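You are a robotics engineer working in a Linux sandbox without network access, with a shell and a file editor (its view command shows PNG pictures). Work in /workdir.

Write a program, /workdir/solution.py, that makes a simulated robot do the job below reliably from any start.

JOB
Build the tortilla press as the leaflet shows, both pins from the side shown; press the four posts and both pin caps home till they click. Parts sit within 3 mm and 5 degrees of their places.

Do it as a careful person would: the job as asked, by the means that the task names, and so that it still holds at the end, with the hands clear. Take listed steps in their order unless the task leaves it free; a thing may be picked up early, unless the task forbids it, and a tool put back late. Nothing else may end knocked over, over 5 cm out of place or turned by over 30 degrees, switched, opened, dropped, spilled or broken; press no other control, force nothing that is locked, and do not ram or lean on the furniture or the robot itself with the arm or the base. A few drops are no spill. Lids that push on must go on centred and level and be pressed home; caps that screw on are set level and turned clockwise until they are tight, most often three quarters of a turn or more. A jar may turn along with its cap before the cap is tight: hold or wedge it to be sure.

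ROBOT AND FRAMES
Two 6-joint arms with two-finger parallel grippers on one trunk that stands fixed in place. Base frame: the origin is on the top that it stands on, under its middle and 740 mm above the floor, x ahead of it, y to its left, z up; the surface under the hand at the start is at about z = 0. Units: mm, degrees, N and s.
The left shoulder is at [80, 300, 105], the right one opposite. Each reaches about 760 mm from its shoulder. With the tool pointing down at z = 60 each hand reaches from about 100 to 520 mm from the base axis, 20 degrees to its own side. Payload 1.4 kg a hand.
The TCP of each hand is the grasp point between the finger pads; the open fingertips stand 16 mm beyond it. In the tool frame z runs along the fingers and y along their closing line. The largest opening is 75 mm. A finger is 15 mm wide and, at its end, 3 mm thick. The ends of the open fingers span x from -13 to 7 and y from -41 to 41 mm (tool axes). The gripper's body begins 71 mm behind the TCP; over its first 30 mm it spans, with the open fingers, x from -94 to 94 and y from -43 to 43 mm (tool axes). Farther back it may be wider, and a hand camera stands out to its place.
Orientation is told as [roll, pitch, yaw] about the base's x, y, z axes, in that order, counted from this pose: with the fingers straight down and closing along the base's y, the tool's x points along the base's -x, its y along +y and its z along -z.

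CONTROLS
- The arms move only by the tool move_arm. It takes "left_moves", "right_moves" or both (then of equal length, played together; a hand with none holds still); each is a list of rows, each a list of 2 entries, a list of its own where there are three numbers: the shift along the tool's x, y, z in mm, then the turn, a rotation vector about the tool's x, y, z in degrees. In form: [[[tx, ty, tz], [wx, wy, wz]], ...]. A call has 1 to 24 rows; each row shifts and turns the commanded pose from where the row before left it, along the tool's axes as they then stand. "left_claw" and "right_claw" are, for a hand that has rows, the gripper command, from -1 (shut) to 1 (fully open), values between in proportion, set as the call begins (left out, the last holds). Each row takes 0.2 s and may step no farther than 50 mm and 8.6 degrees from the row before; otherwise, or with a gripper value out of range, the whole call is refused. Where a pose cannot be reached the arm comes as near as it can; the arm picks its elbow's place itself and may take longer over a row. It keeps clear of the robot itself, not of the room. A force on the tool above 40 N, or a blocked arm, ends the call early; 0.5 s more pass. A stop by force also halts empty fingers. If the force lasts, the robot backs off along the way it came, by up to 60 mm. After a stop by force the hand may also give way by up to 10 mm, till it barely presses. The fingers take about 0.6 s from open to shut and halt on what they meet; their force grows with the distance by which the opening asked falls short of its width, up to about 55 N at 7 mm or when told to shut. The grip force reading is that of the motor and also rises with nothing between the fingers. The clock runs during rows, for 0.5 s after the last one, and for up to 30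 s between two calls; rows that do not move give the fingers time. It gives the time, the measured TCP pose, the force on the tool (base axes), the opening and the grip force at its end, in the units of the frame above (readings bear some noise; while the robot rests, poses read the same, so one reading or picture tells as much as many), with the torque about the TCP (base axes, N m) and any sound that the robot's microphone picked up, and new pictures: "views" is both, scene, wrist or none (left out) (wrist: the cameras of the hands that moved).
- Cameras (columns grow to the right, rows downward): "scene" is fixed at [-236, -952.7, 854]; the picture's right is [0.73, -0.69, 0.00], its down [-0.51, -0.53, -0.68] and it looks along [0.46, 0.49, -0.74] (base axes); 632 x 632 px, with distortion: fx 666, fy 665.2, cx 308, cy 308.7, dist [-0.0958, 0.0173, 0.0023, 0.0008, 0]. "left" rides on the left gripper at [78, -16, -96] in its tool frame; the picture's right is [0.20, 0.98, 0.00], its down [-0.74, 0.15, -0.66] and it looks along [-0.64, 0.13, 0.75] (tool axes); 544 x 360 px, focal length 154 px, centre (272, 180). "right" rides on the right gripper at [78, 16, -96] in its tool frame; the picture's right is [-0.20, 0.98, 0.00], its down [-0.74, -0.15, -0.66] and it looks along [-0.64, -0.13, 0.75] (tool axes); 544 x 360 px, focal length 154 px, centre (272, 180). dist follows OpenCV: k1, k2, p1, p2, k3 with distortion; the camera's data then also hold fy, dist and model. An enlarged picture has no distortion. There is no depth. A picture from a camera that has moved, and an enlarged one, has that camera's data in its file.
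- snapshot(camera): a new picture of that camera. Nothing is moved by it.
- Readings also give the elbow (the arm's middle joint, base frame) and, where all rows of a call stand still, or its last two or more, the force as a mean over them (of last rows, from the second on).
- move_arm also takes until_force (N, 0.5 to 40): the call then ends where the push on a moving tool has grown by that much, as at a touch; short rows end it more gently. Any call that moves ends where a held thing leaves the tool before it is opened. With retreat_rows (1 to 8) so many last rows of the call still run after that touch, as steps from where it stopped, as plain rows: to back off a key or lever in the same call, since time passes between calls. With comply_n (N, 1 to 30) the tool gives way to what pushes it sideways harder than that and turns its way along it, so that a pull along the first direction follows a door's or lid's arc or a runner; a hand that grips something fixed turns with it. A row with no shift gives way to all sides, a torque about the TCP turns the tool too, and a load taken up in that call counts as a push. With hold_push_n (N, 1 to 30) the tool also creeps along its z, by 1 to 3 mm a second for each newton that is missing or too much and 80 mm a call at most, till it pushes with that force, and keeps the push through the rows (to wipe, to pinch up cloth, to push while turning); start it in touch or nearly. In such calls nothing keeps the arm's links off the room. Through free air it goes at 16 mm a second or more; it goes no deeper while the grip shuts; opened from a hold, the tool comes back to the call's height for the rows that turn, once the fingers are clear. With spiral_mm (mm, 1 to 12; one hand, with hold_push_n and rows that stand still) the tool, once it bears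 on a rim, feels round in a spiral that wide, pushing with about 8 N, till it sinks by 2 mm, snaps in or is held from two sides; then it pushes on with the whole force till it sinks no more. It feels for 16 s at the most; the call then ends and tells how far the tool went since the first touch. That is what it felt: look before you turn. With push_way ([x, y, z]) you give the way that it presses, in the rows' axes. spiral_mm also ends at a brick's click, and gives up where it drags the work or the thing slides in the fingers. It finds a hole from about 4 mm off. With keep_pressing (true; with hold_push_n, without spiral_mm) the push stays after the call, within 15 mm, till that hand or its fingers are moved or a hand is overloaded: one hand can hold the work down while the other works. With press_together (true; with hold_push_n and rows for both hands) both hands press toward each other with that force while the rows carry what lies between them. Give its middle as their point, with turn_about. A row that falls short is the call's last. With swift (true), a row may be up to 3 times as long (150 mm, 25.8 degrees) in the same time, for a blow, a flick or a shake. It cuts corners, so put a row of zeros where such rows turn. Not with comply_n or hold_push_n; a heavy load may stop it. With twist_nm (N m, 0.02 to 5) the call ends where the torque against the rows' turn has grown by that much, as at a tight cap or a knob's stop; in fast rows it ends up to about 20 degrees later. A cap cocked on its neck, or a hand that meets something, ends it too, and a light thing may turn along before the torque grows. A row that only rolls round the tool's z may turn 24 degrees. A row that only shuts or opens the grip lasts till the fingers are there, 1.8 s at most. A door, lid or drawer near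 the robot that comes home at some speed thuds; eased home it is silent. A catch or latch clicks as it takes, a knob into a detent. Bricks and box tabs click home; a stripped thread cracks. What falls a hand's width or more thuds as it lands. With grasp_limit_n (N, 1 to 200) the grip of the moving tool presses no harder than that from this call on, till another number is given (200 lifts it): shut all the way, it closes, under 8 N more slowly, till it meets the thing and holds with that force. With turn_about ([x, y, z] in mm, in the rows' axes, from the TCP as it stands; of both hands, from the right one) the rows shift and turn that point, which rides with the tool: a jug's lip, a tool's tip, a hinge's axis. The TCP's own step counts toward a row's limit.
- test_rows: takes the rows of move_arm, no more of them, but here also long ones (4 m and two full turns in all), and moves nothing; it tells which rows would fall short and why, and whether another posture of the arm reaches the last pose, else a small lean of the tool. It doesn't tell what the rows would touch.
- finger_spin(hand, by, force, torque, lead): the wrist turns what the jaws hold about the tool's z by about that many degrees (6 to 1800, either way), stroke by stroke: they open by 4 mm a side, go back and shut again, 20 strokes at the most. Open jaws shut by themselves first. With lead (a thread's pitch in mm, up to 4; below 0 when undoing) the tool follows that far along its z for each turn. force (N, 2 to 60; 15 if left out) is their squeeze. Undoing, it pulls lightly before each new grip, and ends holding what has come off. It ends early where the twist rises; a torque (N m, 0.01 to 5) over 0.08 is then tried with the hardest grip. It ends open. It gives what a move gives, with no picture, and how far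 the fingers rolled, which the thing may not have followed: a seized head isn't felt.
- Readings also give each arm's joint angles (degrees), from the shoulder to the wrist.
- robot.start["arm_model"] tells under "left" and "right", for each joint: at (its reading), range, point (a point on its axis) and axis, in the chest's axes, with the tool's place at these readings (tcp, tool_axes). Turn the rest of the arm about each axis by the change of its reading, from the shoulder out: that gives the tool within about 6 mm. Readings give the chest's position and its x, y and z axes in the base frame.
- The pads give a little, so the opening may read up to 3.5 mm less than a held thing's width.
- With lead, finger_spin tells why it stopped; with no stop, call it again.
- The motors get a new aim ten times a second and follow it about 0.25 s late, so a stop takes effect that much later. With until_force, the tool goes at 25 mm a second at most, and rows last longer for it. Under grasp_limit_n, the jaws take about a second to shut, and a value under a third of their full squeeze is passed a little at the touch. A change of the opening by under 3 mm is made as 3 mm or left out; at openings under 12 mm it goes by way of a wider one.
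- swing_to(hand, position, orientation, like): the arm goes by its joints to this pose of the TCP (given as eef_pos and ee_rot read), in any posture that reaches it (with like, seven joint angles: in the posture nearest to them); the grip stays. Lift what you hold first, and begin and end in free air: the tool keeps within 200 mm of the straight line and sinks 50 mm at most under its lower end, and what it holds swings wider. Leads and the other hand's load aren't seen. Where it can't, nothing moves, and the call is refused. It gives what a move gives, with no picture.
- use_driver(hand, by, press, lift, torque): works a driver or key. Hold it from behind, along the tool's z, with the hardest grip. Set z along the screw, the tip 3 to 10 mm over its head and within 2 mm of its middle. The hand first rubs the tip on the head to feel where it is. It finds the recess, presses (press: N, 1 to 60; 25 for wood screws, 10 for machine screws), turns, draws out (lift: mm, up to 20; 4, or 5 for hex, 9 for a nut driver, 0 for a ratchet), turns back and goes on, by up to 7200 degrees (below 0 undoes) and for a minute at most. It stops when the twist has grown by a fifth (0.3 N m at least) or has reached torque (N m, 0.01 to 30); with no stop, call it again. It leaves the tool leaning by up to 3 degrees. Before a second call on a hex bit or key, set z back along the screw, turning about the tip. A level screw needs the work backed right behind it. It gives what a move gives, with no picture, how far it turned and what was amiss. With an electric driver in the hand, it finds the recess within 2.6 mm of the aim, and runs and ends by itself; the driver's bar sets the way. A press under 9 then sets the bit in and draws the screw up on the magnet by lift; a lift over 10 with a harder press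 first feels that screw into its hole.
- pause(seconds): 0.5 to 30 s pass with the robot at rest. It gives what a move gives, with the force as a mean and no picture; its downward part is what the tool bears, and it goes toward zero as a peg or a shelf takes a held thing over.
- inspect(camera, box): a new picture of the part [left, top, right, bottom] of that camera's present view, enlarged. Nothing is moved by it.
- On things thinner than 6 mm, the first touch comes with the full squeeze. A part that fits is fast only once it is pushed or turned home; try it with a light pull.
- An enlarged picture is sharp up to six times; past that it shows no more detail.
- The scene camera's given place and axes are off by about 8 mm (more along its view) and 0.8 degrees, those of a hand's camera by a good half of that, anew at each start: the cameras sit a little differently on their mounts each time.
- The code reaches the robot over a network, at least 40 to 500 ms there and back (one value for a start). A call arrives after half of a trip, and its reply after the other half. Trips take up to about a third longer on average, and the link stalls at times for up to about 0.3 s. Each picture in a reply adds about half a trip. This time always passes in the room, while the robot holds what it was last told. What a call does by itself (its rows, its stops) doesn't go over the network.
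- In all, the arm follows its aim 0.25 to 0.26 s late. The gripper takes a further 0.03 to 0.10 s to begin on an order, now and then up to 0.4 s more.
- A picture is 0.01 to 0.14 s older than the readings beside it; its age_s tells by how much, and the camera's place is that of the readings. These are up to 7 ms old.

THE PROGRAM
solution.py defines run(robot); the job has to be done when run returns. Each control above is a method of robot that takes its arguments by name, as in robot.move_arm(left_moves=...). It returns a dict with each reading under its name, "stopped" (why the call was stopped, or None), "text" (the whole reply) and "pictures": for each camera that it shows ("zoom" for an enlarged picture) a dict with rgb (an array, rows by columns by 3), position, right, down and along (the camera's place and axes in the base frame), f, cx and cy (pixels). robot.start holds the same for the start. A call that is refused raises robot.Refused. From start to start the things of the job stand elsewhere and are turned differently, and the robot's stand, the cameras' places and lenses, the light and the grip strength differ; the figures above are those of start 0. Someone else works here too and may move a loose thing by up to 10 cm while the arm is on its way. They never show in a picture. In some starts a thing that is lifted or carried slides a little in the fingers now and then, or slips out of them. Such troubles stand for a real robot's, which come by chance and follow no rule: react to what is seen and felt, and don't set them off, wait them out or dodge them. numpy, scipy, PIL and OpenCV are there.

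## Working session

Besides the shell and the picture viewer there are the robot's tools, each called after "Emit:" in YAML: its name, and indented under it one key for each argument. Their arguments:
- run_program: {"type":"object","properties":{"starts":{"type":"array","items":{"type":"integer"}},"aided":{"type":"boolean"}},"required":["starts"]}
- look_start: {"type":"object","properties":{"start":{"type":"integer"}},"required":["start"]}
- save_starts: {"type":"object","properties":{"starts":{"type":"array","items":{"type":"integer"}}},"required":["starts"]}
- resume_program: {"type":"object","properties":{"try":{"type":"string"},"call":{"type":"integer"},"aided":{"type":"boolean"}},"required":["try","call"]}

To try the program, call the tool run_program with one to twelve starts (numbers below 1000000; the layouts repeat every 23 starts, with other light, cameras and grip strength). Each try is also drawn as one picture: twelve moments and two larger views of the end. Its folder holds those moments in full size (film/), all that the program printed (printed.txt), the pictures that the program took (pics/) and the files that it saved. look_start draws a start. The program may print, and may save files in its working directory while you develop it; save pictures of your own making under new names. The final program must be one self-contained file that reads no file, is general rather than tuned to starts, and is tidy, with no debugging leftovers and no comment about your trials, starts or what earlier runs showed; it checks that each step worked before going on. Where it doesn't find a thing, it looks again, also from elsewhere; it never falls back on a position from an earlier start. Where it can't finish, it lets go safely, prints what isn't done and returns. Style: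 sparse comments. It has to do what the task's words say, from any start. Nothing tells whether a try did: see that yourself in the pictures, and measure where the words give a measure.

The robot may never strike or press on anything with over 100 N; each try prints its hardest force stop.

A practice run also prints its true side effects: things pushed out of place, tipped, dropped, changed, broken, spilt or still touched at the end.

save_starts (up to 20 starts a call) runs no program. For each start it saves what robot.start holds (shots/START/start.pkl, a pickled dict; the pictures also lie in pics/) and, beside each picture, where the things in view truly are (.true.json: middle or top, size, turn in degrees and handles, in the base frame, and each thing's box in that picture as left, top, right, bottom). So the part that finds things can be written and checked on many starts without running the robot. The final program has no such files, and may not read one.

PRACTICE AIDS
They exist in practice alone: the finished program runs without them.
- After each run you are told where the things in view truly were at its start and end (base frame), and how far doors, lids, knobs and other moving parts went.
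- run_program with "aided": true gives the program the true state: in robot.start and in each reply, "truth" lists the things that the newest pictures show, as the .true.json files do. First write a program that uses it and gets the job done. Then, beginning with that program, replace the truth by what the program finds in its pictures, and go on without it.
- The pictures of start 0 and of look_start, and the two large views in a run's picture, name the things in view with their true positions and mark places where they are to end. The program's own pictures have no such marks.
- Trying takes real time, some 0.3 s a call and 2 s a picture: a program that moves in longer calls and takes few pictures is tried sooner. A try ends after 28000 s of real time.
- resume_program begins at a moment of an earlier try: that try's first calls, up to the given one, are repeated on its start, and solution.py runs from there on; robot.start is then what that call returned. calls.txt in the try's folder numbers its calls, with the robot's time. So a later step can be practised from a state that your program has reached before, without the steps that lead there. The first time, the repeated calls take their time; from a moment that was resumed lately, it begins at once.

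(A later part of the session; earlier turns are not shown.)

```bash
cd /workdir; cat src/f_cell.py
```

```text
def table_grid(step):
    x, y = np.meshgrid(np.arange(-60, 760, step), np.arange(-860, 860, step))
    return np.column_stack([x.ravel(), y.ravel(), np.zeros(x.size)])


class Lost(Trouble):
    def __init__(self, thing):
        super().__init__(f"the {thing.name} is not seen where it was expected")
        self.thing = thing


class Part(Thing):
    """A thing that rests on the table or on its parent, with the doubt about its pose (room axes)."""
    STILL = np.array([1.5, 1.5, 0.2, 0.15, 0.15, 0.6])
    PUT = np.array([2.5, 2.5, 0.3, 0.5, 0.5, 3.0])

    def __init__(self, name, shape, T=None, parent=None):
        super().__init__(name, shape, T)
        self.parent, self.doubt, self.floor, self.built = parent, self.PUT, None, False

    def middle(self):
        C = self.shape.corners()
        return apply(self.T, (C.min(0) + C.max(0)) / 2)

    def corners(self):
        return apply(self.T, self.shape.corners())

    def level(self):
        if self.floor is not None:
            up = self.T[:3, np.abs(self.T[2, :3]).argmax()]
            up, c = up * np.sign(up[2]), self.middle()
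            self.T = pose(rot(unit(np.cross(up, Z)) * np.degrees(np.arccos(min(up[2], 1)))), c) @ shift(*-c) @ self.T
            self.T = shift(0, 0, self.floor - self.corners()[:, 2].min()) @ self.T


class Cell:
    """The robot, what it knows of the table, and how it looks and gets about."""
    IN_HAND = np.array([2.0, 0.4, 2.0, 1.2, 3.0, 1.0])
    PAD = shift(-0.5, 0, 9)

    def __init__(self, robot):
        self.robot, self.things, self.clicks = robot, [], 0
        self.pictures = dict(robot.start["pictures"])
        self.arms = [Arm(self, side) for side in ("left", "right")]
        self.scene = Thing("scene camera", T=camera_pose(self.picture("scene")))
        stand = Shape().solid(beam(0 * Z, 85 * Z, 54)).solid(beam((0, 0, 60), (-180, 0, 720), 27))
        for arm in self.arms:
            foot = arm.chain.foot * (1, 1, 0)
            stand.solid(foot + corners_of((-35, -104, 30), (34, 104, 58)))
        self.stand = Thing("stand", stand, np.eye(4))
        eye, along = self.scene.T[:3, 3], self.scene.T[:3, 2]
        grid, self.rests = table_grid(30), {}
        self.keep_in_sight(grid[(np.linalg.norm(grid - eye + along * eye[2] / along[2], axis=1) < 400) & (grid[:, 0] > 60)])

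    def picture(self, camera):
        if camera not in self.pictures:
            self.pictures[camera] = self.robot.snapshot(camera=camera)["pictures"][camera]
        return self.pictures[camera]

    def named(self, name):
        return [t for t in self.things if t.name == name]

    def other(self, arm):
        return self.arms[self.arms[0] is arm]

    def move(self, **call):
        reply = self.robot.move_arm(**call)
        for arm in self.arms:
            arm.take_readings(reply)
        return self.listen(reply)

    def push(self, pushes, force):
        """Each hand holds its pose and pushes at its point along its direction."""
        ends = {arm: (arm.aim, arm.pushing(T, point, force * way)) for arm, (T, point, way) in pushes.items()}
        shares = eased(max(apart(*pair)[0] for pair in ends.values()) / 6)
        reply = self.move(**{arm.side + "_moves": arm.rows_to([between(*pair, s) for s in shares]) for arm, pair in ends.items()})
        for arm in pushes:
            arm.keep_track(reply, True)
        return reply

    def press(self, pushes):
        """Pushes harder and harder, then lets off; true if something clicked."""
        clicks = self.clicks
        for force in range(2, 51, 4):
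            reply = self.push(pushes, force)
            log('  press', force, *[(twist(inv(T) @ arm.hand.T).round(1), arm.force) for arm, (T, _, _) in pushes.items()])
            if reply["stopped"] or self.clicks > clicks:
                break
        self.push(pushes, 0)
        return self.clicks > clicks

    def listen(self, reply):
        self.clicks += any("heard" in line and ("snap" in line or "click" in line) for line in reply["text"].lower().splitlines())
        return reply

    def carry(self, thing, T, but=()):
        """Gives a thing a new pose and takes along what lies on it."""
        change, thing.T = T @ inv(thing.T), T
        for t in self.things:
            if t.parent is thing and t not in but:
                self.carry(t, change @ t.T, but)

    def screens(self, eye):
        for arm in self.arms:
            arm.dress()
        out = [(self.stand, 3)] + [(t, 0.7) for t in self.things]
        out += [(arm.hand, 0.9 if arm is eye else 3) for arm in self.arms]
        return out + [(arm.limbs, 3) for arm in self.arms if arm is not eye]

    def view(self, eye, picture):
        """eye is an arm, or None for the scene camera."""
        return View(picture, eye.hand if eye else self.scene, eye.mount if eye else np.eye(4), self.screens(eye))

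    def enlarge(self, eye, box):
        reply = self.robot.inspect(camera=eye.side if eye else "scene", box=[int(v) for v in box])
        return self.listen(reply)["pictures"]["zoom"]

    def frame(self, eye, points, margin):
        """The box round some points in a camera's plain picture, that picture's size, and its pixels per mm."""
        p = self.picture(eye.side if eye else "scene")
        size = np.array(p["rgb"].shape[1::-1])
        C = apply(inv(eye.hand.T @ eye.mount if eye else self.scene.T), points)
        depth = np.maximum(C[:, 2:], 30)
        xy = C[:, :2] / depth
        xy = xy * (1 + p.get("dist", [0])[0] * np.minimum((xy ** 2).sum(1, keepdims=True), 1))
        lo, hi = (np.clip(p["f"] * v + (p["cx"], p["cy"]), 0, size) for v in ((xy - margin / depth).min(0), (xy + margin / depth).max(0)))
        return lo, hi, size, p["f"] / np.median(depth)

    def zoom(self, eye, points, margin=10):
        lo, hi, size, _ = self.frame(eye, points, margin)
        half = size / 2 * max(1 / 6, *((hi - lo) / size))
        middle = np.clip((lo + hi) / 2, half, size - half)
        return self.view(eye, self.enlarge(eye, [*(middle - half), *(middle + half)]))

    def mosaic(self, eye, points, detail):
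        """One picture of some points, put together from enlarged ones, with about so many pixels per mm."""
        lo, hi, size, plain = self.frame(eye, points, 0)
        counts = np.ceil((hi - lo + 1) / size * np.clip(0.9 * detail / plain, 1, 6)).astype(int)
        half = size / 2 * np.clip(1.06 * ((hi - lo) / counts / size).max(), 1 / 6, 1)
        middles = [np.clip(lo + (hi - lo) * (np.array(at) + 0.5) / counts, half, size - half) for at in np.ndindex(*counts)]
        tiles = [self.enlarge(eye, [*(middle - half), *(middle + half)]) for middle in middles]
        f = np.median([t["f"] for t in tiles])
        spans = np.array([(np.array([(0, 0), size]) - (t["cx"], t["cy"])) * f / t["f"] for t in tiles])
        origin = spans[:, 0].min(0)
        rgb = np.zeros((*np.int32(spans[:, 1].max(0) - origin)[::-1], 3), np.uint8)
        for t, span in zip(tiles, spans):
            scale = f / t["f"]
            warp = np.column_stack([scale * np.eye(2), span[0] - origin + (scale - 1) / 2])
            cv2.warpAffine(np.ascontiguousarray(t["rgb"]), warp, rgb.shape[1::-1], rgb, cv2.INTER_LINEAR, cv2.BORDER_TRANSPARENT)
        return self.view(eye, dict(rgb=rgb, f=f, cx=-origin[0], cy=-origin[1]))

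    def witness(self, eye, thing, focus, margin):
        """A further view with its camera fitted to the thing, or None if it shows too little of that."""
        view = self.zoom(eye, focus, margin)
        camera = view.carrier = Thing(T=view.carrier.T)
        spreads = [(shift(*thing.middle()), np.hypot(thing.doubt, (4, 4, 3, 0.4, 0.4, 0.7)))] + ([(eye.hand.T, eye.spread())] if eye else [])
        camera.T = thing.T @ inv(search(view, thing, spreads)) @ camera.T
        share, count = fit([(view, thing)], [camera], [Tie(None, camera, *spreads[0])])[0]
        return view if share > 0.65 and count > 40 else None

    def observe(self, arm, resting, focus, margin=10, witness=None):
        """Refines the pose of a hand, of what it holds and of resting things, which lie on the first of them."""
        views = [self.zoom(arm, focus, margin + 2 * np.linalg.norm(arm.spread()[:3]))] + [witness] * bool(witness)
        for thing in resting:
            thing.level()
        everything = self.things + [view.carrier for view in views]
        before, results = [t.T for t in everything], []
        for times in (1, 2.5, 5):
            score, worst = self.match(arm, views, resting, times)
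            results.append((score - 0.02 * times, worst, times, [(t.T, t.covariance) for t in everything]))
            for t, T in zip(everything, before):
                t.T = T
            if score > 0.76:
                break
        score, worst, times, state = max(results, key=lambda r: r[0])
        if score < 0.5:
            raise Lost(worst)
        for t, (T, covariance) in zip(everything, state):
            t.T, t.covariance = T, covariance
        arm.learn()
        for thing in resting:
            thing.doubt = np.minimum(thing.doubt, Part.STILL if thing.floor is not None else 1.5)

    def match(self, arm, views, resting, times):
        root, held, cameras = resting[0], [arm.held] * bool(arm.held), [view.carrier for view in views]
        spreads = {t: (shift(*t.middle()), t.doubt * (times, times, 1, 1, 1, times)) for t in resting}
        ties = [Tie(None, root, *spreads[root]), Tie(None, arm.hand, arm.hand.T, arm.spread())]
        ties += [Tie(root, camera, spreads[root][0], (3, 3, 3, 0.5, 0.5, 0.5)) for camera in cameras[1:]]
        loose = [Tie(root, t, *spreads[t]) for t in resting[1:]]
        if held:
            loose.append(Tie(arm.hand, Thing(T=arm.hand.T @ arm.first_grip), arm.hand.T @ self.PAD, self.IN_HAND * times))
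            loose[-1].b = arm.held
        T = search(views[0], root, [spreads[root], (arm.hand.T, arm.spread() * (0.8 + 0.4 * times))])
        arm.set_hand(root.T @ inv(T) @ arm.hand.T)
        was = root.T
        fit([(view, root) for view in views], [root] + cameras, ties)
        root.T, now = was, root.T
        self.carry(root, now)
        arm.set_hand(arm.hand.T)
        for thing in resting[1:]:
            view = max(views, key=lambda v: len(v.samples(thing)[0]))
            self.carry(thing, search(view, thing, [(shift(*thing.middle()), spreads[thing][1])], 600))
        if held:
            arm.held.T = search(views[0], arm.held, [(arm.hand.T @ self.PAD, self.IN_HAND * times)], 900)
        sights = [(view, thing) for view in views for thing in resting + held]
        was = [t.T for t in resting]
        quality = fit(sights, resting + held + cameras, ties + loose, 4.0)
        for thing, T in zip(resting, was):
            thing.T, now = T, thing.T
            self.carry(thing, now, resting)
        shares = {}
        for (view, thing), (share, count) in zip(sights, quality):
            shares[thing] = max(shares.get(thing, 0), share * min(1, count / 15))
        worst = min(shares, key=shares.get)
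        return shares[worst], worst

    def gaps(self, centres, radii, ignore=()):
        """How far each ball is from the table and the things on it."""
        out = centres[:, 2] - radii
        for thing in self.things + [self.stand]:
            if thing not in ignore:
                P = apply(inv(thing.T), centres)
                for solid in thing.shape.solids:
                    if (((P - solid.centre) ** 2).sum(1) < (solid.radius + radii + 30) ** 2).any():
                        out = np.minimum(out, solid.distance(P) - radii)
        return out

    def room(self, arm, T, gap, ignore=(), q=None):
        """The clearance of each ball of the arm as a multiple of what it should have."""
        q = arm.rough_joints(T) if q is None else q
        centres, radii = arm.balls(T, gap, q)
        needed = np.minimum(1.3 + 0.07 * np.linalg.norm(centres - apply(T, self.PAD[:3, 3]), axis=1), 16)
        needed[:24] = 2.0
        gaps, (shoulder, elbow) = self.gaps(centres, radii, ignore), arm.bones(q)[:2]
        P, axis = centres[:-Arm.LIMB_BALLS] - shoulder, unit(elbow - shoulder)
        own = np.linalg.norm(P - np.outer(np.maximum(P @ axis, 0), axis), axis=1) - radii[:len(P)] - 40
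        gaps[:len(P)] = np.minimum(gaps[:len(P)], own)
        return gaps / needed

    @staticmethod
    def spacing(a, b):
        return (np.linalg.norm(a[0][:, None] - b[0], axis=2) - a[1][:, None] - b[1]).min()

    def freedom(self, arm, q, gap):
        T, other = arm.true_pose(q, arm.errors), self.other(arm)
        free = self.room(arm, T, gap, [arm.held], q)
        free[:24] /= 5
        free = [free.min()]
        mine, theirs = arm.balls(T, gap, q), other.balls(other.hand.T, other.gap, other.q)
        if arm.held:
            P = np.vstack([arm.held.shape.edges[::14, :3], arm.held.shape.corners()])
            load = apply(T @ arm.grip, P), np.zeros(len(P))
            free.append(self.gaps(*load, [arm.held]).min() / 12)
            mine = np.vstack([mine[0], load[0]]), np.concatenate([mine[1], load[1]])
        return min(*free, self.spacing(mine, theirs) / 20)

    def raised(self, arm, q, up, back):
        T = arm.chain.tool(q)
        out = (T[:3, 3] - arm.chain.foot) * (1, 1, 0)
        inward = unit(out) * min(back, max(np.linalg.norm(out) - 230, 0))
        return np.clip(arm.chain.joints(shift(*(up * Z - inward)) @ T), Chain.LOW + (1, 1, 12, 1, 1, 1), Chain.HIGH - 1)

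    def route(self, arm, goal, gap):
        """A way by the joints that keeps clear of everything known, or None."""
        ends = [self.freedom(arm, q, gap) for q in (arm.q, goal)]
        best = (0.55, None)
        for up, back in ((0, 0), (30, 0), (65, 15), (60, 110), (110, 60), (120, 200), (190, 130), (200, 300)):
            path = [arm.q] + [self.raised(arm, q, up, back) for q in (arm.q, goal) if up] + [goal]
            Q = np.vstack([np.linspace(a, b, 2 + int(np.abs((b - a) * (1, 1, 1, 0.5, 0.5, 0.4)).max() / 2.5))[1:] for a, b in zip(path, path[1:])])
            least = 9
            for q in Q[:-1]:
                wanted = min(1.5, *(max(0.8 * e, 0.05) + np.abs(q - p).max() / 25 for e, p in zip(ends, (arm.q, goal))))
                least = min(least, (self.freedom(arm, q, gap) - min(0, *ends)) / wanted)
                if least < best[0]:
                    break
            if least >= 1:
                return path
            best = max(best, (least, path), key=lambda b: b[0])
        return best[1]

    def travel(self, arm, goal, gap=None):
        """Goes to a pose or to joint angles, first sending the other arm away if it is in the way."""
        goal = arm.joints_for(goal) if goal.ndim == 2 else goal
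        if arm.chain.slack(goal) < -3:
            raise Trouble(f"the {arm.side} hand cannot reach its aim")
        widest = max(arm.gap, gap or 0)
        path = self.route(arm, goal, widest)
        if path is None:
            raise Trouble(f"the {arm.side} hand finds no free way")
        if arm.follow(path, gap)["stopped"]:
            raise Trouble(f"the {arm.side} hand was stopped on its way")

    def park(self, arm):
        if np.abs(self.rests[arm] - arm.q).max() > 5:
            self.travel(arm, self.rests[arm])

    def keep_in_sight(self, points):
        """Chooses for each arm a place to wait where it hides few of the points from the scene camera."""
        eye = self.scene.T[:3, 3]
        rays = (points - eye) / np.linalg.norm(points - eye, axis=1, keepdims=True)

        def cost(arm, q):
            centres, radii = arm.balls(arm.chain.tool(q), 75, q)
            hidden = ((centres - eye) ** 2).sum(1) - (rays @ (centres - eye).T) ** 2 < (radii + 10) ** 2
            return hidden.any(1).mean() + abs(q[0]) / 1500 + q[1] / 800

        for arm in self.arms:
            choices = [np.array([swing * arm.sign, *bends, 0, 0.0]) for swing in range(55, 131, 15) for bends in ((-18, 105, 70), (0, 88, 69))]
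            self.rests[arm] = min(choices, key=lambda q: cost(arm, q))

    def overlook(self, target, distance, way=-Z, arms=None):
        """Brings one of the hands' cameras to look at a point, as nearly as it can in a given direction."""
        sight = pose(rot(-Y * 14))
        ways = [unit(way + lean * side) for lean in (0.02, 0.3, 0.6, 1.0) for side in spokes(way, 8)]
        poses = np.array([pose(np.column_stack([x, np.cross(z, x), z]), target - far * distance * z) @ inv(sight)
                          for far in (1, 0.8) for z in ways for x in spokes(z, 12)])
        choices = []
        for arm in arms or self.arms:
            q = arm.rough_joints(poses @ shift(*-arm.mount[:3, 3]))
            slack = arm.chain.slack(q)
            cost = 6 * (1 - poses[:, :3, :3] @ sight[:3, 2] @ way) + np.abs(q - arm.q).max(1) / 400 + np.maximum(15 - slack, 0) / 30
            cost += 1 - np.linalg.norm(poses[:, :3, 3] - target, axis=1) / distance
            choices += [(c, arm, joints) for c, joints in zip(cost[slack > 3], q[slack > 3])]
        for _, arm, q in sorted(choices, key=lambda c: c[0])[:150]:
            if arm.chain.tool(q)[2, 3] > 125 and self.freedom(arm, q, arm.gap) > 2 and self.route(arm, q, arm.gap):
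                self.travel(arm, q)
                return arm
        return None

    def find_fingers(self, arm):
        """Finds where the hand's camera truly sits from the outline of the fingers."""
        camera, sights = Thing(T=np.eye(4)), []
        for gap, half in ((75, 84), (24, 57)):
            if abs(arm.gap - gap) > 3:
                arm.set_gap(gap)
            p = self.picture(arm.side)
            box = [p["cx"] - half, p["cy"] - half / 1.5, p["cx"] + half, p["cy"] + half / 1.5]
            fingers = gripper_shape(arm.gap)
            fingers.solids = []
            sights.append((View(self.enlarge(arm, box), camera, arm.mount), Thing("fingers", fingers, np.eye(4))))
        spread = (arm.mount, np.array([4.5, 4.5, 8, 0.4, 0.4, 0.4]))
        tie, results = Tie(None, camera, *spread), []
        for view, fingers in sights:
            camera.T = np.eye(4)
            camera.T = inv(search(view, fingers, [spread], 3000))
            results.append((min(share for share, _ in fit(sights, [camera], [tie], 8.0)), camera.T))
        share, T = max(results, key=lambda r: r[0])
        if share > 0.7:
            arm.mount = T @ arm.mount
        return share > 0.7
```

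```bash
cd /workdir; cat src/g_find.py
```

```text
POSTS = {"short post": (24, 60, HINGE_X), "tall post": (32, 84, FULCRUM_X)}
Bar = namedtuple("Bar", "seat x z hold hover clear pitch")
BARS = {"lid": Bar(shift(0, 0, DECK), HINGE_X, 57, (4.5, 32, (-10, 0, 10)), (18, 0, 70), 26, 0),
        "lever": Bar(shift(0, 0, DECK + 42), FULCRUM_X, 81, (15, 14, (-12, 0, 12)), (0, 0, 52), 9, 4)}
SMALL = (*POSTS, "pin", "cap")
PARTS = ("base", "lid", "lever", *SMALL)
HALF_TURN = pose(rot(180 * Z))
UPRIGHT = (np.eye(3),)
ON_ANY_FACE = (rot(90 * X), rot(90 * Y), np.eye(3), rot(180 * X))

# A spot is a dark place that tells a part's ends apart: its point, two lighter points beside it, and its normal.
Kind = namedtuple("Kind", "shape count colour fill enough rests flip spots", defaults=(0.75, 0.78, UPRIGHT, None, ()))


def holes(x, y, z):
    return [np.array([(x, side * y, z), (x + 7.2, side * y, z), (x - 7.2, side * y, z), side * Y]) for side in (-1, 1)]


def post_kind(name, colour):
    width, height, _ = POSTS[name]
    return Kind(post_shape(width, height), 2, colour, rests=ON_ANY_FACE, flip=about(height / 2 * Z, 180 * Y), spots=holes(0, 8, height - 15))


KINDS = {
    "base": Kind(base_shape(), 1, "wood", flip=HALF_TURN),
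    "lid": Kind(lid_shape(), 1, "wood", flip=HALF_TURN),
    "board": Kind(board_shape(), 1, "wood", flip=HALF_TURN,
                  spots=[np.array([(x, y, z), (x, y + 21, 8), (x, y - 21, 8), Z]) for x, y, z in CAP_PLACES]),
    "rack": Kind(rack_shape(), 1, "wood"),
    "crate": Kind(crate_shape(), 1, "wood"),
    "leaflet": Kind(leaflet_shape(), 1, "paper", 0.5, 0.62),
    "lever": Kind(lever_shape(), 1, "red", enough=0.74, flip=about(10.5 * X, 180 * Z),
                  spots=[np.array([(125, 0, 27), (80, 0, 24), (65, 0, 24), Z])] + holes(FULCRUM_X, 15, 12)),
    "tall post": post_kind("tall post", "red"),
    "jar": Kind(jar_shape(), 2, "red", 0.3, 0.5),
    "short post": post_kind("short post", "brown"),
    "pin": Kind(pin_shape(), 2, "brass", 0.5, 0.66, (rot(-4 * X),)),
    "cap": Kind(cap_shape(), 2, "black", rests=(np.eye(3), rot(90 * X), rot(-90 * X)), flip=HALF_TURN, spots=holes(0, 9, 0)[:1]),
}
Sighting = namedtuple("Sighting", "score seen oriented flat thing")


def core_of(name):
    """Points that show a thing's own colour from every side."""
    if name == "jar":
        return 18 * Z + 18 * spokes(Z, 10)
    if name == "leaflet":
        return np.array([(-99 + 155 * s, y, 265 * s) for s in (0.05, 0.33, 0.62, 0.9) for y in (-190, -95, 0, 95, 190)])
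    solid = KINDS[name].shape.solids[0]
    return np.vstack([solid.centre, solid.centre + 0.62 * (solid.corners[::len(solid.corners) // 8] - solid.centre)])


def floors(things, P):
    """The height of the top that a small part would lie on at each point."""
    out = np.zeros(len(P))
    for thing in things:
        if KINDS[thing.name].colour == "wood":
            solid = thing.shape.solids[0]
            top = apply(thing.T, solid.corners)[:, 2].max()
            within = solid.distance(apply(inv(thing.T), P * (1, 1, 0) + (top - 4) * Z)) < 0
            out[within] = np.maximum(out[within], round(top, 1))
    return out


class Finder:
    """Finds things in one view by their colour and their edges."""

    def __init__(self, cell, view):
        self.cell, self.view, self.depth_doubt = cell, view, 4.0
        self.tones = np.log(cv2.GaussianBlur(view.rgb.astype(np.float32), (0, 0), 1.0) + 12)
        r, g, b = np.moveaxis(self.tones, 2, 0)
        hues = np.dstack([r - g, g - b, g])
        uv = view.project(table_grid(10))
        table = self.at(hues, uv[view.inside(uv) & ~self.at(self.cover(0), uv)])
        table = table[(np.abs(table[:, :2] - 0.04) < 0.14).all(1) & (table[:, 2] > 4)]
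        red, yellow, light = np.moveaxis(hues - (np.median(table, 0) if len(table) > 30 else (0.04, 0.05, 5)), 2, 0)
        grey = (np.abs(red) < 0.15) & (np.abs(yellow) < 0.12)
        self.colours = {
            "wood": (yellow > 0.11) & (yellow < 0.7) & (red < 0.75 * yellow + 0.1),
            "red": (red > 0.25) & (red > 0.9 * yellow),
            "brown": (red > 0.11) & (red < 0.55) & (red > yellow) & (light < 0),
            "brass": (yellow > 0.42) & (red < 0.65 * yellow),
            "black": grey & (light < -0.5),
            "grey": grey,
            "paper": (red < 0.2) & (yellow < 0.25) & (light > -0.45),
        }

    def at(self, image, uv):
        uv = np.clip(np.rint(uv), 0, self.view.size - 1).astype(int)
        return image[uv[..., 1], uv[..., 0]]

    def cover(self, level):
        """The pixels that are taken by the robot and by known things that rise above a level."""
        view, mask = self.view, np.zeros(self.view.size[::-1], np.uint8)
        for thing, _ in view.screens:
            for solid in thing.shape.solids:
                P = apply(thing.T, solid.corners)
                C = apply(inv(view.T), P)
                if P[:, 2].max() > level + 3 and (C[:, 2] > 15).sum() > 2:
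                    hull = cv2.convexHull(np.int32(view.pixels(C[C[:, 2] > 15]).clip(-9000, 9000)))
                    cv2.fillConvexPoly(mask, hull, 1)
        return mask > 0

    def guesses(self, name, shape, keep=7):
        """The likeliest poses from a search over all places, turns and ways to rest."""
        kind, view, core = KINDS[name], self.view, core_of(name)
        size = np.ptp(shape.corners(), axis=0).max()
        step, found = np.clip(size / 24, 2.5, 10), []
        yaws = {"jar": [0], "leaflet": range(-27, 28, 3)}.get(name, np.arange(0, 360, np.clip(900 / size, 4, 15)))
        grid = table_grid(step)
        grid = grid[view.inside(view.project(grid), -view.f * size / 600) & (apply(inv(view.T), grid)[:, 2] > 60)]
        grid[:, 2] = floors(self.cell.things, grid) if name in SMALL else 0
        for level in np.unique(grid[:, 2]):
            # 1: the right colour, 0: hidden, -1: another colour
            cover, own = self.cover(level), self.colours[kind.colour]
            cover[[0, -1]] = cover[:, [0, -1]] = True
            fitting = np.where(cover, 0, np.where(own, 1, -1)).astype(np.int8)
            ground = cover | ~own & (self.colours["grey"] | self.colours["wood"] & (level > 0))
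            for R in kind.rests:
                rest = pose(R, -(R @ core.mean(0)) * (1, 1, 0) - (shape.corners() @ R[2]).min() * Z)
                halo = spokes(Z, 12) * (np.ptp(apply(rest, shape.corners()), axis=0) * 0.7 + 14)
                P = grid[grid[:, 2] == level]
                if size < 100:
                    P = P[self.at(fitting, view.project(P + apply(rest, core.mean(0)))) > 0]
                for yaw in yaws:
                    T = flat(0, 0, yaw) @ rest
                    votes = self.at(fitting, view.project(P[:, None] + apply(T, core)))
                    places = P[((votes > 0).mean(1) > 0.29) & ((votes < 0).mean(1) <= 1 - kind.fill)]
                    if size < 100:
                        places = places[self.at(ground, view.project(places[:, None] + apply(flat(0, 0, yaw), halo))).mean(1) > 0.6]
                    found += self.rate(shape, T, places, step)
        out, k = [], np.ptp(shape.corners(), axis=0).argmax()

        def alike(T, U):
            cos = T[:3, k] @ U[:3, k]
            return np.linalg.norm(apply(T - U, core.mean(0))) < size / 3 and (abs(cos) if name in SMALL else cos) > 0.9

        for _, T in sorted(found, key=lambda f: -f[0]):
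            if len(out) < keep and not any(alike(T, U) for U in out):
                out.append(T)
        return out

    def rate(self, shape, T, places, step):
        view, out = self.view, []
        tiles = np.floor(places[:, :2] / (0.3 * view.T[2, 3] + 60)) @ (1, 100)
        for tile in np.unique(tiles):
            poses = np.tile(T, ((tiles == tile).sum(), 1, 1))
            poses[:, :3, 3] += places[tiles == tile]
            middle = poses[len(poses) // 2]
            edges = shape.outline(apply(inv(middle), view.T[:3, 3]))
            scale = view.f / np.linalg.norm(middle[:3, 3] - view.T[:3, 3])
            score = view.agreement([a[::1 + len(a) // 70] for a in edges], poses, max(2.0, 0.6 * step * scale))
            out += [(score[k], poses[k]) for k in np.argsort(-score)[:4]]
        return out

    def judge(self, thing):
        """How well the picture bears a thing out, what share of it can be seen, and how dark its spots are."""
        view, kind = self.view, KINDS[thing.name]
        samples = view.samples(thing, 3.0)
        whole = len(view.samples(thing, 3.0, True)[0])
        if len(samples[0]) < 12:
            return 0.0, 0.0, 0.0
        share = edge_rows(view, thing, samples, 0.9)[2] @ samples[2] / samples[2].sum()
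        core = apply(thing.T, core_of(thing.name))
        fill = self.at(self.colours[kind.colour], view.project(core))[view.shows(core, thing)]
        darks = []
        for spot in kind.spots:
            P, normal = apply(thing.T, spot[:3]), thing.T[:3, :3] @ spot[3]
            if view.shows(P, thing).all() and normal @ unit(view.T[:3, 3] - P[0]) > 0.3:
                tones = self.at(self.tones[..., 0], view.project(P))
                darks.append(np.clip((tones[1:].min() - tones[0] - 0.2) / 0.2, -1, 1))
        dark = np.mean(darks or [0])
        return share * min(1, 0.3 + fill.sum() / max(len(fill), 1) / kind.fill) + 0.1 * dark, len(samples[0]) / whole, dark

    def refine(self, thing, slack, lean=0.0):
        size, ray = np.ptp(thing.corners(), axis=0).max(), unit(thing.middle() - self.view.T[:3, 3])
        tilt = lean + 0.06 * self.depth_doubt + 0.3
        root = np.diag([slack, slack, 0.3 + lean * size / 200, tilt, tilt, min(8, 120 * slack / size)])
        root[:3, 2] += self.depth_doubt * ray
        spread = (shift(*thing.middle()), root)
        tie = Tie(None, thing, *spread)
        thing.T = search(self.view, thing, [spread], 1800 if lean else 480)
        fit([(self.view, thing)], [thing], [tie], 3 + size / 100)
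        return self.judge(thing)

    def denies(self, thing):
        """Whether the place of a known thing is in plain sight and the thing is not there."""
        T = thing.T
        score, seen, _ = self.refine(thing, 3)
        thing.T = T
        return seen > 0.7 and score < KINDS[thing.name].enough - 0.3

    def sight(self, name, shape, T, lean=0.0):
        """Refines a guess and the same one turned end for end; with lean it need not lie flat."""
        kind, thing = KINDS[name], Part(name, shape, T)
        slack = np.clip(np.ptp(shape.corners(), axis=0).max() / 30, 2, 7) * (1 + lean / 10)
        first = (*self.refine(thing, slack, lean), thing)
        if kind.flip is None or first[0] < 0.4:
            return Sighting(*first[:2], True, not lean, thing)
        twin = Part(name, shape, thing.T @ kind.flip)
        worse, (score, seen, dark, thing) = sorted([first, (*self.refine(twin, 1.5), twin)], key=lambda r: r[0])
        told = not kind.spots or dark > -0.1 and dark - worse[2] > 0.7 and (dark > 0 or name == "cap")
        return Sighting(score, seen, told and score - worse[0] > 0.06, not lean, thing)

    def sightings(self, part, shape):
        name, enough = part.name, KINDS[part.name].enough
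        holders = self.cell.named("base" if name in BARS else "board")
        places = [shift(*p) for p in {"pin": PIN_PLACES, "cap": CAP_PLACES}.get(name, ())]
        out = [self.sight(name, shape, T) for T in self.guesses(name, shape)] if holders or not places else []
        if name in PARTS[1:]:
            doubtful = sorted([s for s in out if 0.4 < s.score < enough and s.seen > 0.6], key=lambda s: -s.score)
            for T in [s.thing.T for s in doubtful[:2]] + self.fallen(part):
                s = self.sight(name, shape, T, 9)
                if -7 < s.thing.corners()[:, 2].min() < 75:
                    out.append(s._replace(score=s.score - 0.04))
        if name == "base" and part.T is not None:
            s = self.sight(name, shape, part.T)
            out.append(s._replace(score=s.score + 0.25, oriented=True) if apart(s.thing.T, part.T)[1] < 10 else s)
        for holder in holders:
            for place in [BARS[name].seat] if name in BARS and part.T is not None else places:
                thing = Part(name, shape, holder.T @ place, holder)
                score, seen, _ = self.refine(thing, 2.5 if name in BARS else 0.8)
                out.append(Sighting(score + (0.1 if name in BARS else 0.27), seen, True, False, thing))
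        return sorted(out, key=lambda s: -s.score)

    def fallen(self, part):
        """Where a part that has been lost would first touch something if it fell straight down."""
        if part.T is None:
            return []
        P = apply(part.T, part.shape.edges[::10, :3])
        drop = next((d for d in range(0, 400, 3) if self.cell.gaps(P - d * Z, np.zeros(len(P))).min() < 0), 0)
        return [shift(0, 0, -drop) @ part.T]


class Survey:
    """Looks for missing things, first with the scene camera, then with the hands' cameras where it has not seen."""
    STEP = 20

    def __init__(self, cell):
        self.cell, self.grid = cell, table_grid(self.STEP)
        self.missing = [Part(name, kind.shape) for name, kind in KINDS.items() for _ in range(kind.count)]
        self.unseen, self.hints, self.spent = np.ones(len(self.grid)), [], {}
        self.riders, self.trained, self.aligned = [], [], False

    def forget(self, thing):
        if thing in self.cell.things:
            self.cell.things.remove(thing)
            (self.riders if thing.built else self.missing).append(thing)
            for other in [t for t in self.cell.things if t.parent is thing]:
                self.forget(other)

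    def whole(self, part):
        """A missing part's shape with all that is built onto it."""
        shape = part.shape
        for rider in self.riders:
            shape = shape.joined(rider.shape, inv(part.T) @ rider.T) if rider.parent is part else shape
        return shape

    def clashes(self, thing):
        """Whether it would take up room that something else has."""
        solid = thing.shape.solids[0]
        inner = apply(thing.T, np.vstack([solid.centre, solid.centre + 0.6 * (solid.corners - solid.centre)]))
        inner[:, 2] += max(0, -thing.corners()[:, 2].min())
        return self.cell.gaps(inner, np.zeros(len(inner))).min() < -1.5

    def take(self, finder, part, found, lies_flat):
        cell, view = self.cell, finder.view
        self.missing.remove(part)
        if part.T is None:
            part.T = found.T
        cell.things += [t for t in self.riders if t.parent is part]
        self.riders = [t for t in self.riders if t.parent is not part]
        cell.carry(part, found.T)
        level = floors(cell.things, part.middle()[None])[0] if part.name in SMALL else 0
        below = [t for t in cell.things if level and floors([t], part.middle()[None])[0] == level]
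        part.parent, part.floor = found.parent or next(iter(below), None), level if lies_flat else None
        part.doubt = np.array([5, 5, 0.3, 0.5, 0.5, 2.5] if lies_flat else [1.5, 1.5, 0.3, 0.3, 0.3, 0.8] if found.parent else [5, 5, 4, 3, 3, 3])
        part.level()
        cell.things.append(part)
        view.screens.append((part, 0.7))
        if part.name == "base":
            cell.keep_in_sight(apply(part.T, [(x, y, 50) for x in range(-130, 131, 20) for y in range(-100, 101, 25)]))
        if view.carrier is cell.scene and not self.aligned and KINDS[part.name].colour == "wood":
            self.align(view)
            finder.depth_doubt = max(4.0, finder.depth_doubt / 2)

    def align(self, view):
        """Corrects the scene camera's height and tilt, so that what it has found lies flat on the table."""
        things, scene = self.cell.things, self.cell.scene
        ties = [Tie(None, t, shift(*t.middle()), (30, 30, 0.1, 0.03, 0.03, 5)) for t in things]
        ties.append(Tie(None, Thing(T=camera_pose(self.cell.picture("scene"))), scene.T, (7, 7, 12, 0.7, 0.7, 0.7)))
        ties[-1].b = scene
        for width in (14.0, 3.0):
            fit([(view, t) for t in things], things + [scene], ties, width)

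    def examine(self, view, names=KINDS, doubting=False):
        finder, cell = Finder(self.cell, view), self.cell
        if view.carrier is cell.scene and not self.aligned:
            finder.depth_doubt = 20.0
        for thing in [t for t in cell.things if doubting and not t.built and t.name != "base"]:
            if thing in cell.things and finder.denies(thing):
                log('  gone', thing.name, thing.middle().round())
                self.forget(thing)
        view.screens = cell.screens(next((arm for arm in cell.arms if arm.hand is view.carrier), None))
        for name in names:
            wanted = [t for t in self.missing if t.name == name]
            for s in finder.sightings(wanted[-1], self.whole(wanted[-1])) if wanted else ():
                if wanted and s.seen > 0.15 and s.score > KINDS[name].enough - 0.15 and not self.clashes(s.thing):
                    log('  sight', name, '%.2f %.2f %d' % s[:3], s.thing.middle().round())
                    if s.score > KINDS[name].enough and s.seen > 0.5 and s.oriented:
                        self.take(finder, wanted.pop(), s.thing, s.flat)
                    else:
                        self.hints.append((s.score * min(1, 0.5 + s.seen), s.thing))
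        self.aligned = self.aligned or bool(cell.things)
        P = self.grid + np.outer(floors(cell.things, self.grid) + 10, Z)
        sharp = view.f / np.linalg.norm(P - view.T[:3, 3], axis=1) > 0.7
        self.unseen[sharp & view.shows(P)] *= 0.1

    def look_from(self, arm, target):
        cell = self.cell
        plain = cell.view(arm, cell.picture(arm.side))
        anchors = [t for t in cell.things if KINDS[t.name].colour == "wood" and not t.built]
        shown = [len(plain.samples(t)[0]) for t in anchors]
        if max(shown, default=0) > 25:
            anchor = anchors[int(np.argmax(shown))]
            try:
                cell.observe(arm, [anchor], anchor.corners())
            except Lost:
                self.forget(anchor)
        self.examine(cell.mosaic(arm, target + 185 * spokes(Z, 12), 1.4))
        if not cell.named("leaflet"):
            self.examine(cell.view(arm, cell.robot.snapshot(camera=arm.side)["pictures"][arm.side]), ["leaflet"])

    def next_target(self, needed):
        """Where to look next, from how far and in which direction; None if there is no need to."""
        cell, names = self.cell, [t.name for t in self.missing]
        urgent = [t for t in self.missing if t.name in needed]
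        self.hints = sorted([(w, t) for w, t in self.hints if t.name in names and not self.clashes(t)], key=lambda h: h[0])
        if self.hints and self.hints[-1][0] > 0.6 and self.hints[-1][1].name != "leaflet":
            thing = self.hints[-1][1]
            self.hints = [(w, t) for w, t in self.hints if np.linalg.norm(t.middle() - thing.middle()) > 60]
            if self.spent.get(tuple(thing.middle() // 70), 0) < 2:
                self.spent[tuple(thing.middle() // 70)] = visits = self.spent.get(tuple(thing.middle() // 70), 0) + 1
                side = thing.T[:3, 1] * (1, 1, 0) * (-1) ** visits
                return thing.middle(), 230 if thing.name == "cap" else 330, unit(side * (thing.name in SMALL) - Z)
            return self.next_target(needed)
        places = [t.middle() for t in urgent if t.T is not None] or [t.middle() for t in cell.things if t.name in PARTS] or [(300, 0, 0)]
        near = np.linalg.norm(self.grid[:, None] - places, axis=2).min(1)
        reach = np.min([np.linalg.norm(self.grid - arm.chain.foot, axis=1) for arm in cell.arms], 0)
        interest = self.unseen * (np.exp(-(near / 170) ** 2) + 0.15 * bool(urgent)) * (reach < 620) * (self.grid[:, 0] > 0)
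        interest = cv2.GaussianBlur(interest.reshape(len(np.unique(self.grid[:, 1])), -1), (0, 0), 70 / self.STEP).ravel()
        if not urgent and (interest.max() < 0.25 or not self.missing):
            return None
        return self.grid[interest.argmax()], 340, -Z

    def run(self, needed, views=14):
        cell = self.cell
        self.unseen, self.hints, self.spent = np.ones(len(self.grid)), [], {}
        self.examine(cell.mosaic(None, table_grid(60), 1.5), doubting=True)
        for _ in range(views):
            fresh = [arm for arm in cell.arms if arm not in self.trained and cell.named("base")][:1]
            choice = (cell.named("base")[0].middle(), 330, -Z) if fresh else self.next_target(needed)
            if choice is None:
                break
            self.trained += fresh
            arm = cell.overlook(*choice, fresh)
            log('survey', [t.name for t in self.missing], choice[0].round(), arm and arm.side)
            if arm:
                self.look_from(arm, choice[0])
                cell.park(arm)
            self.unseen[np.linalg.norm(self.grid - choice[0], axis=1) < 90] *= 0.3
```

```bash
cd /workdir; cat src/h_plan.py src/j_run.py; cat dev/b.sh dev/full.py dev/lg.sh; ls dev
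```

```text
Grasp = namedtuple("Grasp", "T width opening cost")
Transfer = namedtuple("Transfer", "arm grasp source target")


def grasp(point, closing, approach, width, cost=0.0, spare=13):
    """The tool's pose on a part, with the pads' middle at the point."""
    y, z = unit(closing), unit(approach)
    return Grasp(pose(np.column_stack([np.cross(y, z), y, z]), point) @ inv(Cell.PAD), width, min(width + spare, 75), cost)


def post_grasps(width, height):
    out = []
    for flip in (-1, 1):
        for closing, face, across, depth in ((X, Y, width, 8), (Y, X, 16, width / 2)):
            for angle in np.arange(-180, 180, 7.5):
                back = np.cos(np.radians(angle)) * Z + np.sin(np.radians(angle)) * face
                aside = face * np.clip(2 * back @ face, -1, 1) * max(11.3 - depth, 0)
                out.append(grasp(aside + (height - 11) * Z, flip * closing, -back, across, 0.3 * (across == 16)))
                if 35 < abs(angle) < 145:
                    out.append(grasp(aside + height / 2 * Z, flip * closing, -back, across))
                if abs(abs(angle) - 90) < 20 or abs(angle) > 130:
                    out += [grasp(aside + z * Z, flip * closing, -back, across, 1.5, 7) for z in (9, height - 8)]
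        if height < 66:
            out += [grasp(3.3 * side * Y + height / 2 * Z, flip * Z, -side * Y + lean * X, height, 1.0, 11)
                    for side in (-1, 1) for lean in (-0.3, 0, 0.3)]
    return out


def bar_grasps(middle, z, offsets):
    return [grasp((middle + dx, 0, z), flip * Y, rot(Y * tilt) @ -Z, 30, (dx / 25) ** 2, 16)
            for flip in (-1, 1) for tilt in range(-45, 46, 5) for dx in offsets]


def fitting(shape, grasps):
    """The grasps in which the open gripper keeps off the part itself."""
    def clear(g):
        balls = gripper_balls(int(g.opening), 0)
        return min((s.distance(apply(g.T, balls[:, :3])) - balls[:, 3]).min() for s in shape.solids) > 4

    return [g for g in grasps if clear(g)]


def round_grasps(y, by_the_ends):
    out = [grasp((0, y, 2.2), flip * X, rot(X * tilt) @ -Z, 18, spare=11) for flip in (-1, 1) for tilt in range(-55, 56, 5)]
    return out + [grasp(4.2 * Z, flip * Y, -Z, 18, spare=11) for flip in (-1, 1) if by_the_ends]


def head_pushes():
    """Poses of the shut fingers in which their tips bear on the back of a pin's head."""
    tip, knee = (np.array([(x, side * y, z) for x in xs for side in (-1, 1)]) for xs, y, z in (((6, -6.5), 3, 16), ((6.5, -31), 7.2, -11.5)))
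    out = []
    for yaw in range(0, 360, 15):
        for lean in range(10, 56, 8):
            R = rot(X * lean) @ rot(Z * yaw) @ DOWN
            ahead = (tip @ R[1]).max()
            if (knee @ R[1]).max() < ahead + 2:
                centre = R @ (0, 0, 16)
                out.append(Grasp(pose(R, (-centre[0], -8 - ahead, -2.5 - centre[2])), 0, 0, 0.0))
    return out


def spun(T, angles):
    """Poses of a round part that differ only by a turn about its axis."""
    y = T[:3, 1]
    x = unit(np.cross(y, Z)) if abs(y[2]) < 0.9 else T[:3, 0]
    return [pose(np.column_stack([x, y, np.cross(x, y)]), T[:3, 3]) @ pose(rot(Y * a)) for a in angles]


class Station:
    """Equivalent poses of a part, the way in and the push beyond (room offsets), and a price on tool poses."""

    def __init__(self, poses, ways=((0, 0, 40),), push=(0, 0, 0), cost=0.0, price=None, on=None):
        self.poses, self.ways, self.push, self.cost, self.price, self.on = np.array(poses), ways, push, cost, price, on


def tilt_of(tools):
    return np.degrees(np.arccos(np.clip(-tools[..., 2, 2], -1, 1)))


class Planner:
    """Finds the cheapest series of up to three pick-and-place transfers; clearances are checked as needed."""
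    EXTREMES = np.array([(78, 0, -96, 18), (-92, 30, -45, 0), (-92, -30, -45, 0), (-44, 0, -180, 40)], float)
    TRANSFER = 7.0

    def __init__(self, cell, part, grasps, stations, failed=()):
        self.cell, self.part, self.grasps, self.stations, self.failed = cell, part, grasps, stations, failed
        self.frames = np.array([g.T for g in grasps])
        self.costs = [np.hstack([self.posture_costs(arm, s) for arm in cell.arms]) for s in stations]
        self.checked = set()

    def posture_costs(self, arm, station):
        tools = station.poses[:, None] @ self.frames
        cost = (tilt_of(tools) / 45) ** 2 + station.cost
        for way in [station.push, *station.ways]:
            q = arm.rough_joints(shift(*way) @ tools)
            slack = arm.chain.slack(q)
            extra = (np.maximum(13 - slack, 0) / 6) ** 2 + (np.maximum(75 - q[..., 2], 0) / 30) ** 2
            cost = cost + np.where(slack < 2, np.inf, extra) / (1 + len(station.ways))
        for T in [T for culprit, T in self.failed if culprit is arm]:
            near = np.linalg.norm(tools[..., :3, 3] - T[:3, 3], axis=-1) < 30
            cost = cost + 2.5 * (near & ((tools[..., :3, :3] * T[:3, :3]).sum((-1, -2)) > 2.96))
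        low = (tools[..., 2, :3] @ self.EXTREMES[:, :3].T + tools[..., 2, 3:] - self.EXTREMES[:, 3]).min(-1)
        return np.where((low < 6) | (tilt_of(tools) > 68), np.inf, cost + (station.price(arm, tools) if station.price else 0))

    def check(self, s, k):
        """Adds the cost of tight clearance to a choice; true if that had been done already."""
        v = self.costs[s][:, k].argmin()
        if (s, v, k) in self.checked:
            return True
        self.checked.add((s, v, k))
        station, arm, g = self.stations[s], self.cell.arms[k // len(self.grasps)], self.grasps[k % len(self.grasps)]
        tool = station.poses[v] @ g.T
        states = [(w, g.opening) for w in (0 * Z, *station.ways, np.array(station.ways[0]) / 2)] + [(0 * Z, g.width)]
        room = np.min([self.cell.room(arm, shift(*w) @ tool, gap, [self.part]) for w, gap in states], 0)
        tips, rest = room[:24].min(), room[24:].min()
        self.costs[s][v, k] += np.inf if min(tips, rest) < 0.5 else 6 * max(1.0 - tips, 0) ** 2 + 4 * max(1.5 - rest, 0) ** 2
        return False

    def solve(self):
        """Station 0 is where the part is and the last one where it has to go."""
        own = np.tile([g.cost + self.TRANSFER for g in self.grasps], 2)
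        C = np.array([c.min(0) for c in self.costs])
        for _ in range(6000):
            at, layers = np.where(np.arange(len(C)) == 0, 0, np.inf), []
            for _ in range(3):
                taking = at[:-1, None] + C[:-1]
                putting = taking.min(0) + own + C
                at = putting.min(1)
                layers.append((at[-1], taking, putting))
            depth = int(np.argmin([layer[0] for layer in layers]))
            self.total = layers[depth][0]
            if not np.isfinite(self.total):
                break
            steps, target = [], len(C) - 1
            for _, taking, putting in layers[depth::-1]:
                k = putting[target].argmin()
                steps.insert(0, (taking[:, k].argmin(), k, target))
                target = steps[0][0]
            touched = [(s, k) for a, k, b in steps for s in (a, b)]
            if all([self.check(s, k) for s, k in touched]):
                n = len(self.grasps)
                return [Transfer(self.cell.arms[k // n], self.grasps[k % n], self.chosen(a, k), self.chosen(b, k)) for a, k, b in steps]
            for s, k in touched:
                C[s, k] = self.costs[s][:, k].min()
        raise Trouble(f"no hand can bring the {self.part.name} to its place")

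    def chosen(self, s, k):
        return self.stations[s], self.stations[s].poses[self.costs[s][:, k].argmin()]


def run(robot):
    cell = Cell(robot)
    builder = Builder(cell)
    steps = builder.steps()
    for arm in cell.arms:
        cell.find_fingers(arm)
        cell.park(arm)
    builder.survey.run(PARTS)
    while steps and builder.attempt(*steps[0][1:]):
        steps.pop(0)
    for arm in cell.arms:
        cell.park(arm)
    print("Not fitted: " + ", ".join(step[0] for step in steps) + "." if steps else "The press is built.")
#!/bin/sh
cd /workdir; cat src/*.py dev/hooks.py dev/$1.py > solution.py; python3 -m py_compile solution.py; rm -rf __pycache__
_run = run
def run(robot):
    _wrap(); _points('fit_post', 'lay', 'review', 'fit_pin', 'fit_cap')
    try: _run(Spy(robot))
    except Exception: traceback.print_exc(file=sys.stdout); traceback.print_exc(file=LOG)
    log('END', f"{time.time() - STATE['t0']:.0f}s", f'cpu {time.process_time():.0f}s', 'MB', __import__('resource').getrusage(0).ru_maxrss // 1024)
#!/bin/sh
# lg.sh RUN [from] [to]: the log without plain moves
awk -v a=${2:-0} -v b=${3:-99999} '{n=substr($1,2)+0} n>=a&&n<=b' $(ls -d /workdir/runs/$1* | tail -1)/log.txt | grep -v -E "^\[[0-9]+\]    mv .*gap [0-9.]+ +(\{'(left|right)_claw': [-0-9.]+\})? *$" | sed 's/array//g; s/  */ /g' | cut -c1-${4:-190}
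all0.jpg
all1.jpg
b.sh
c.py
cal1.py
cal2.py
cal3.py
cal_-10.pkl
cal_70.pkl
col.py
data.py
dims.py
f1.py
f2.py
f3.py
f4.py
f4.sh
f5.py
f6.py
f7.py
fake.py
fk.sh
full.py
hooks.py
lay2.py
leaf.jpg
lg.sh
m1.py
m2.py
m3.py
m4.py
m5.py
o.jpg
off.py
ov.py
p1.py
p2.py
p3.py
p4.py
p5.py
p6.py
pk.py
pl.py
probe_base.py
ps.py
rp.py
sub.py
t1.pkl
t1.py
t2.py
t3.py
t4.py
t5.pkl
t5.py
t6.py
t7.py
tm.py
z11.jpg
z20.jpg
```

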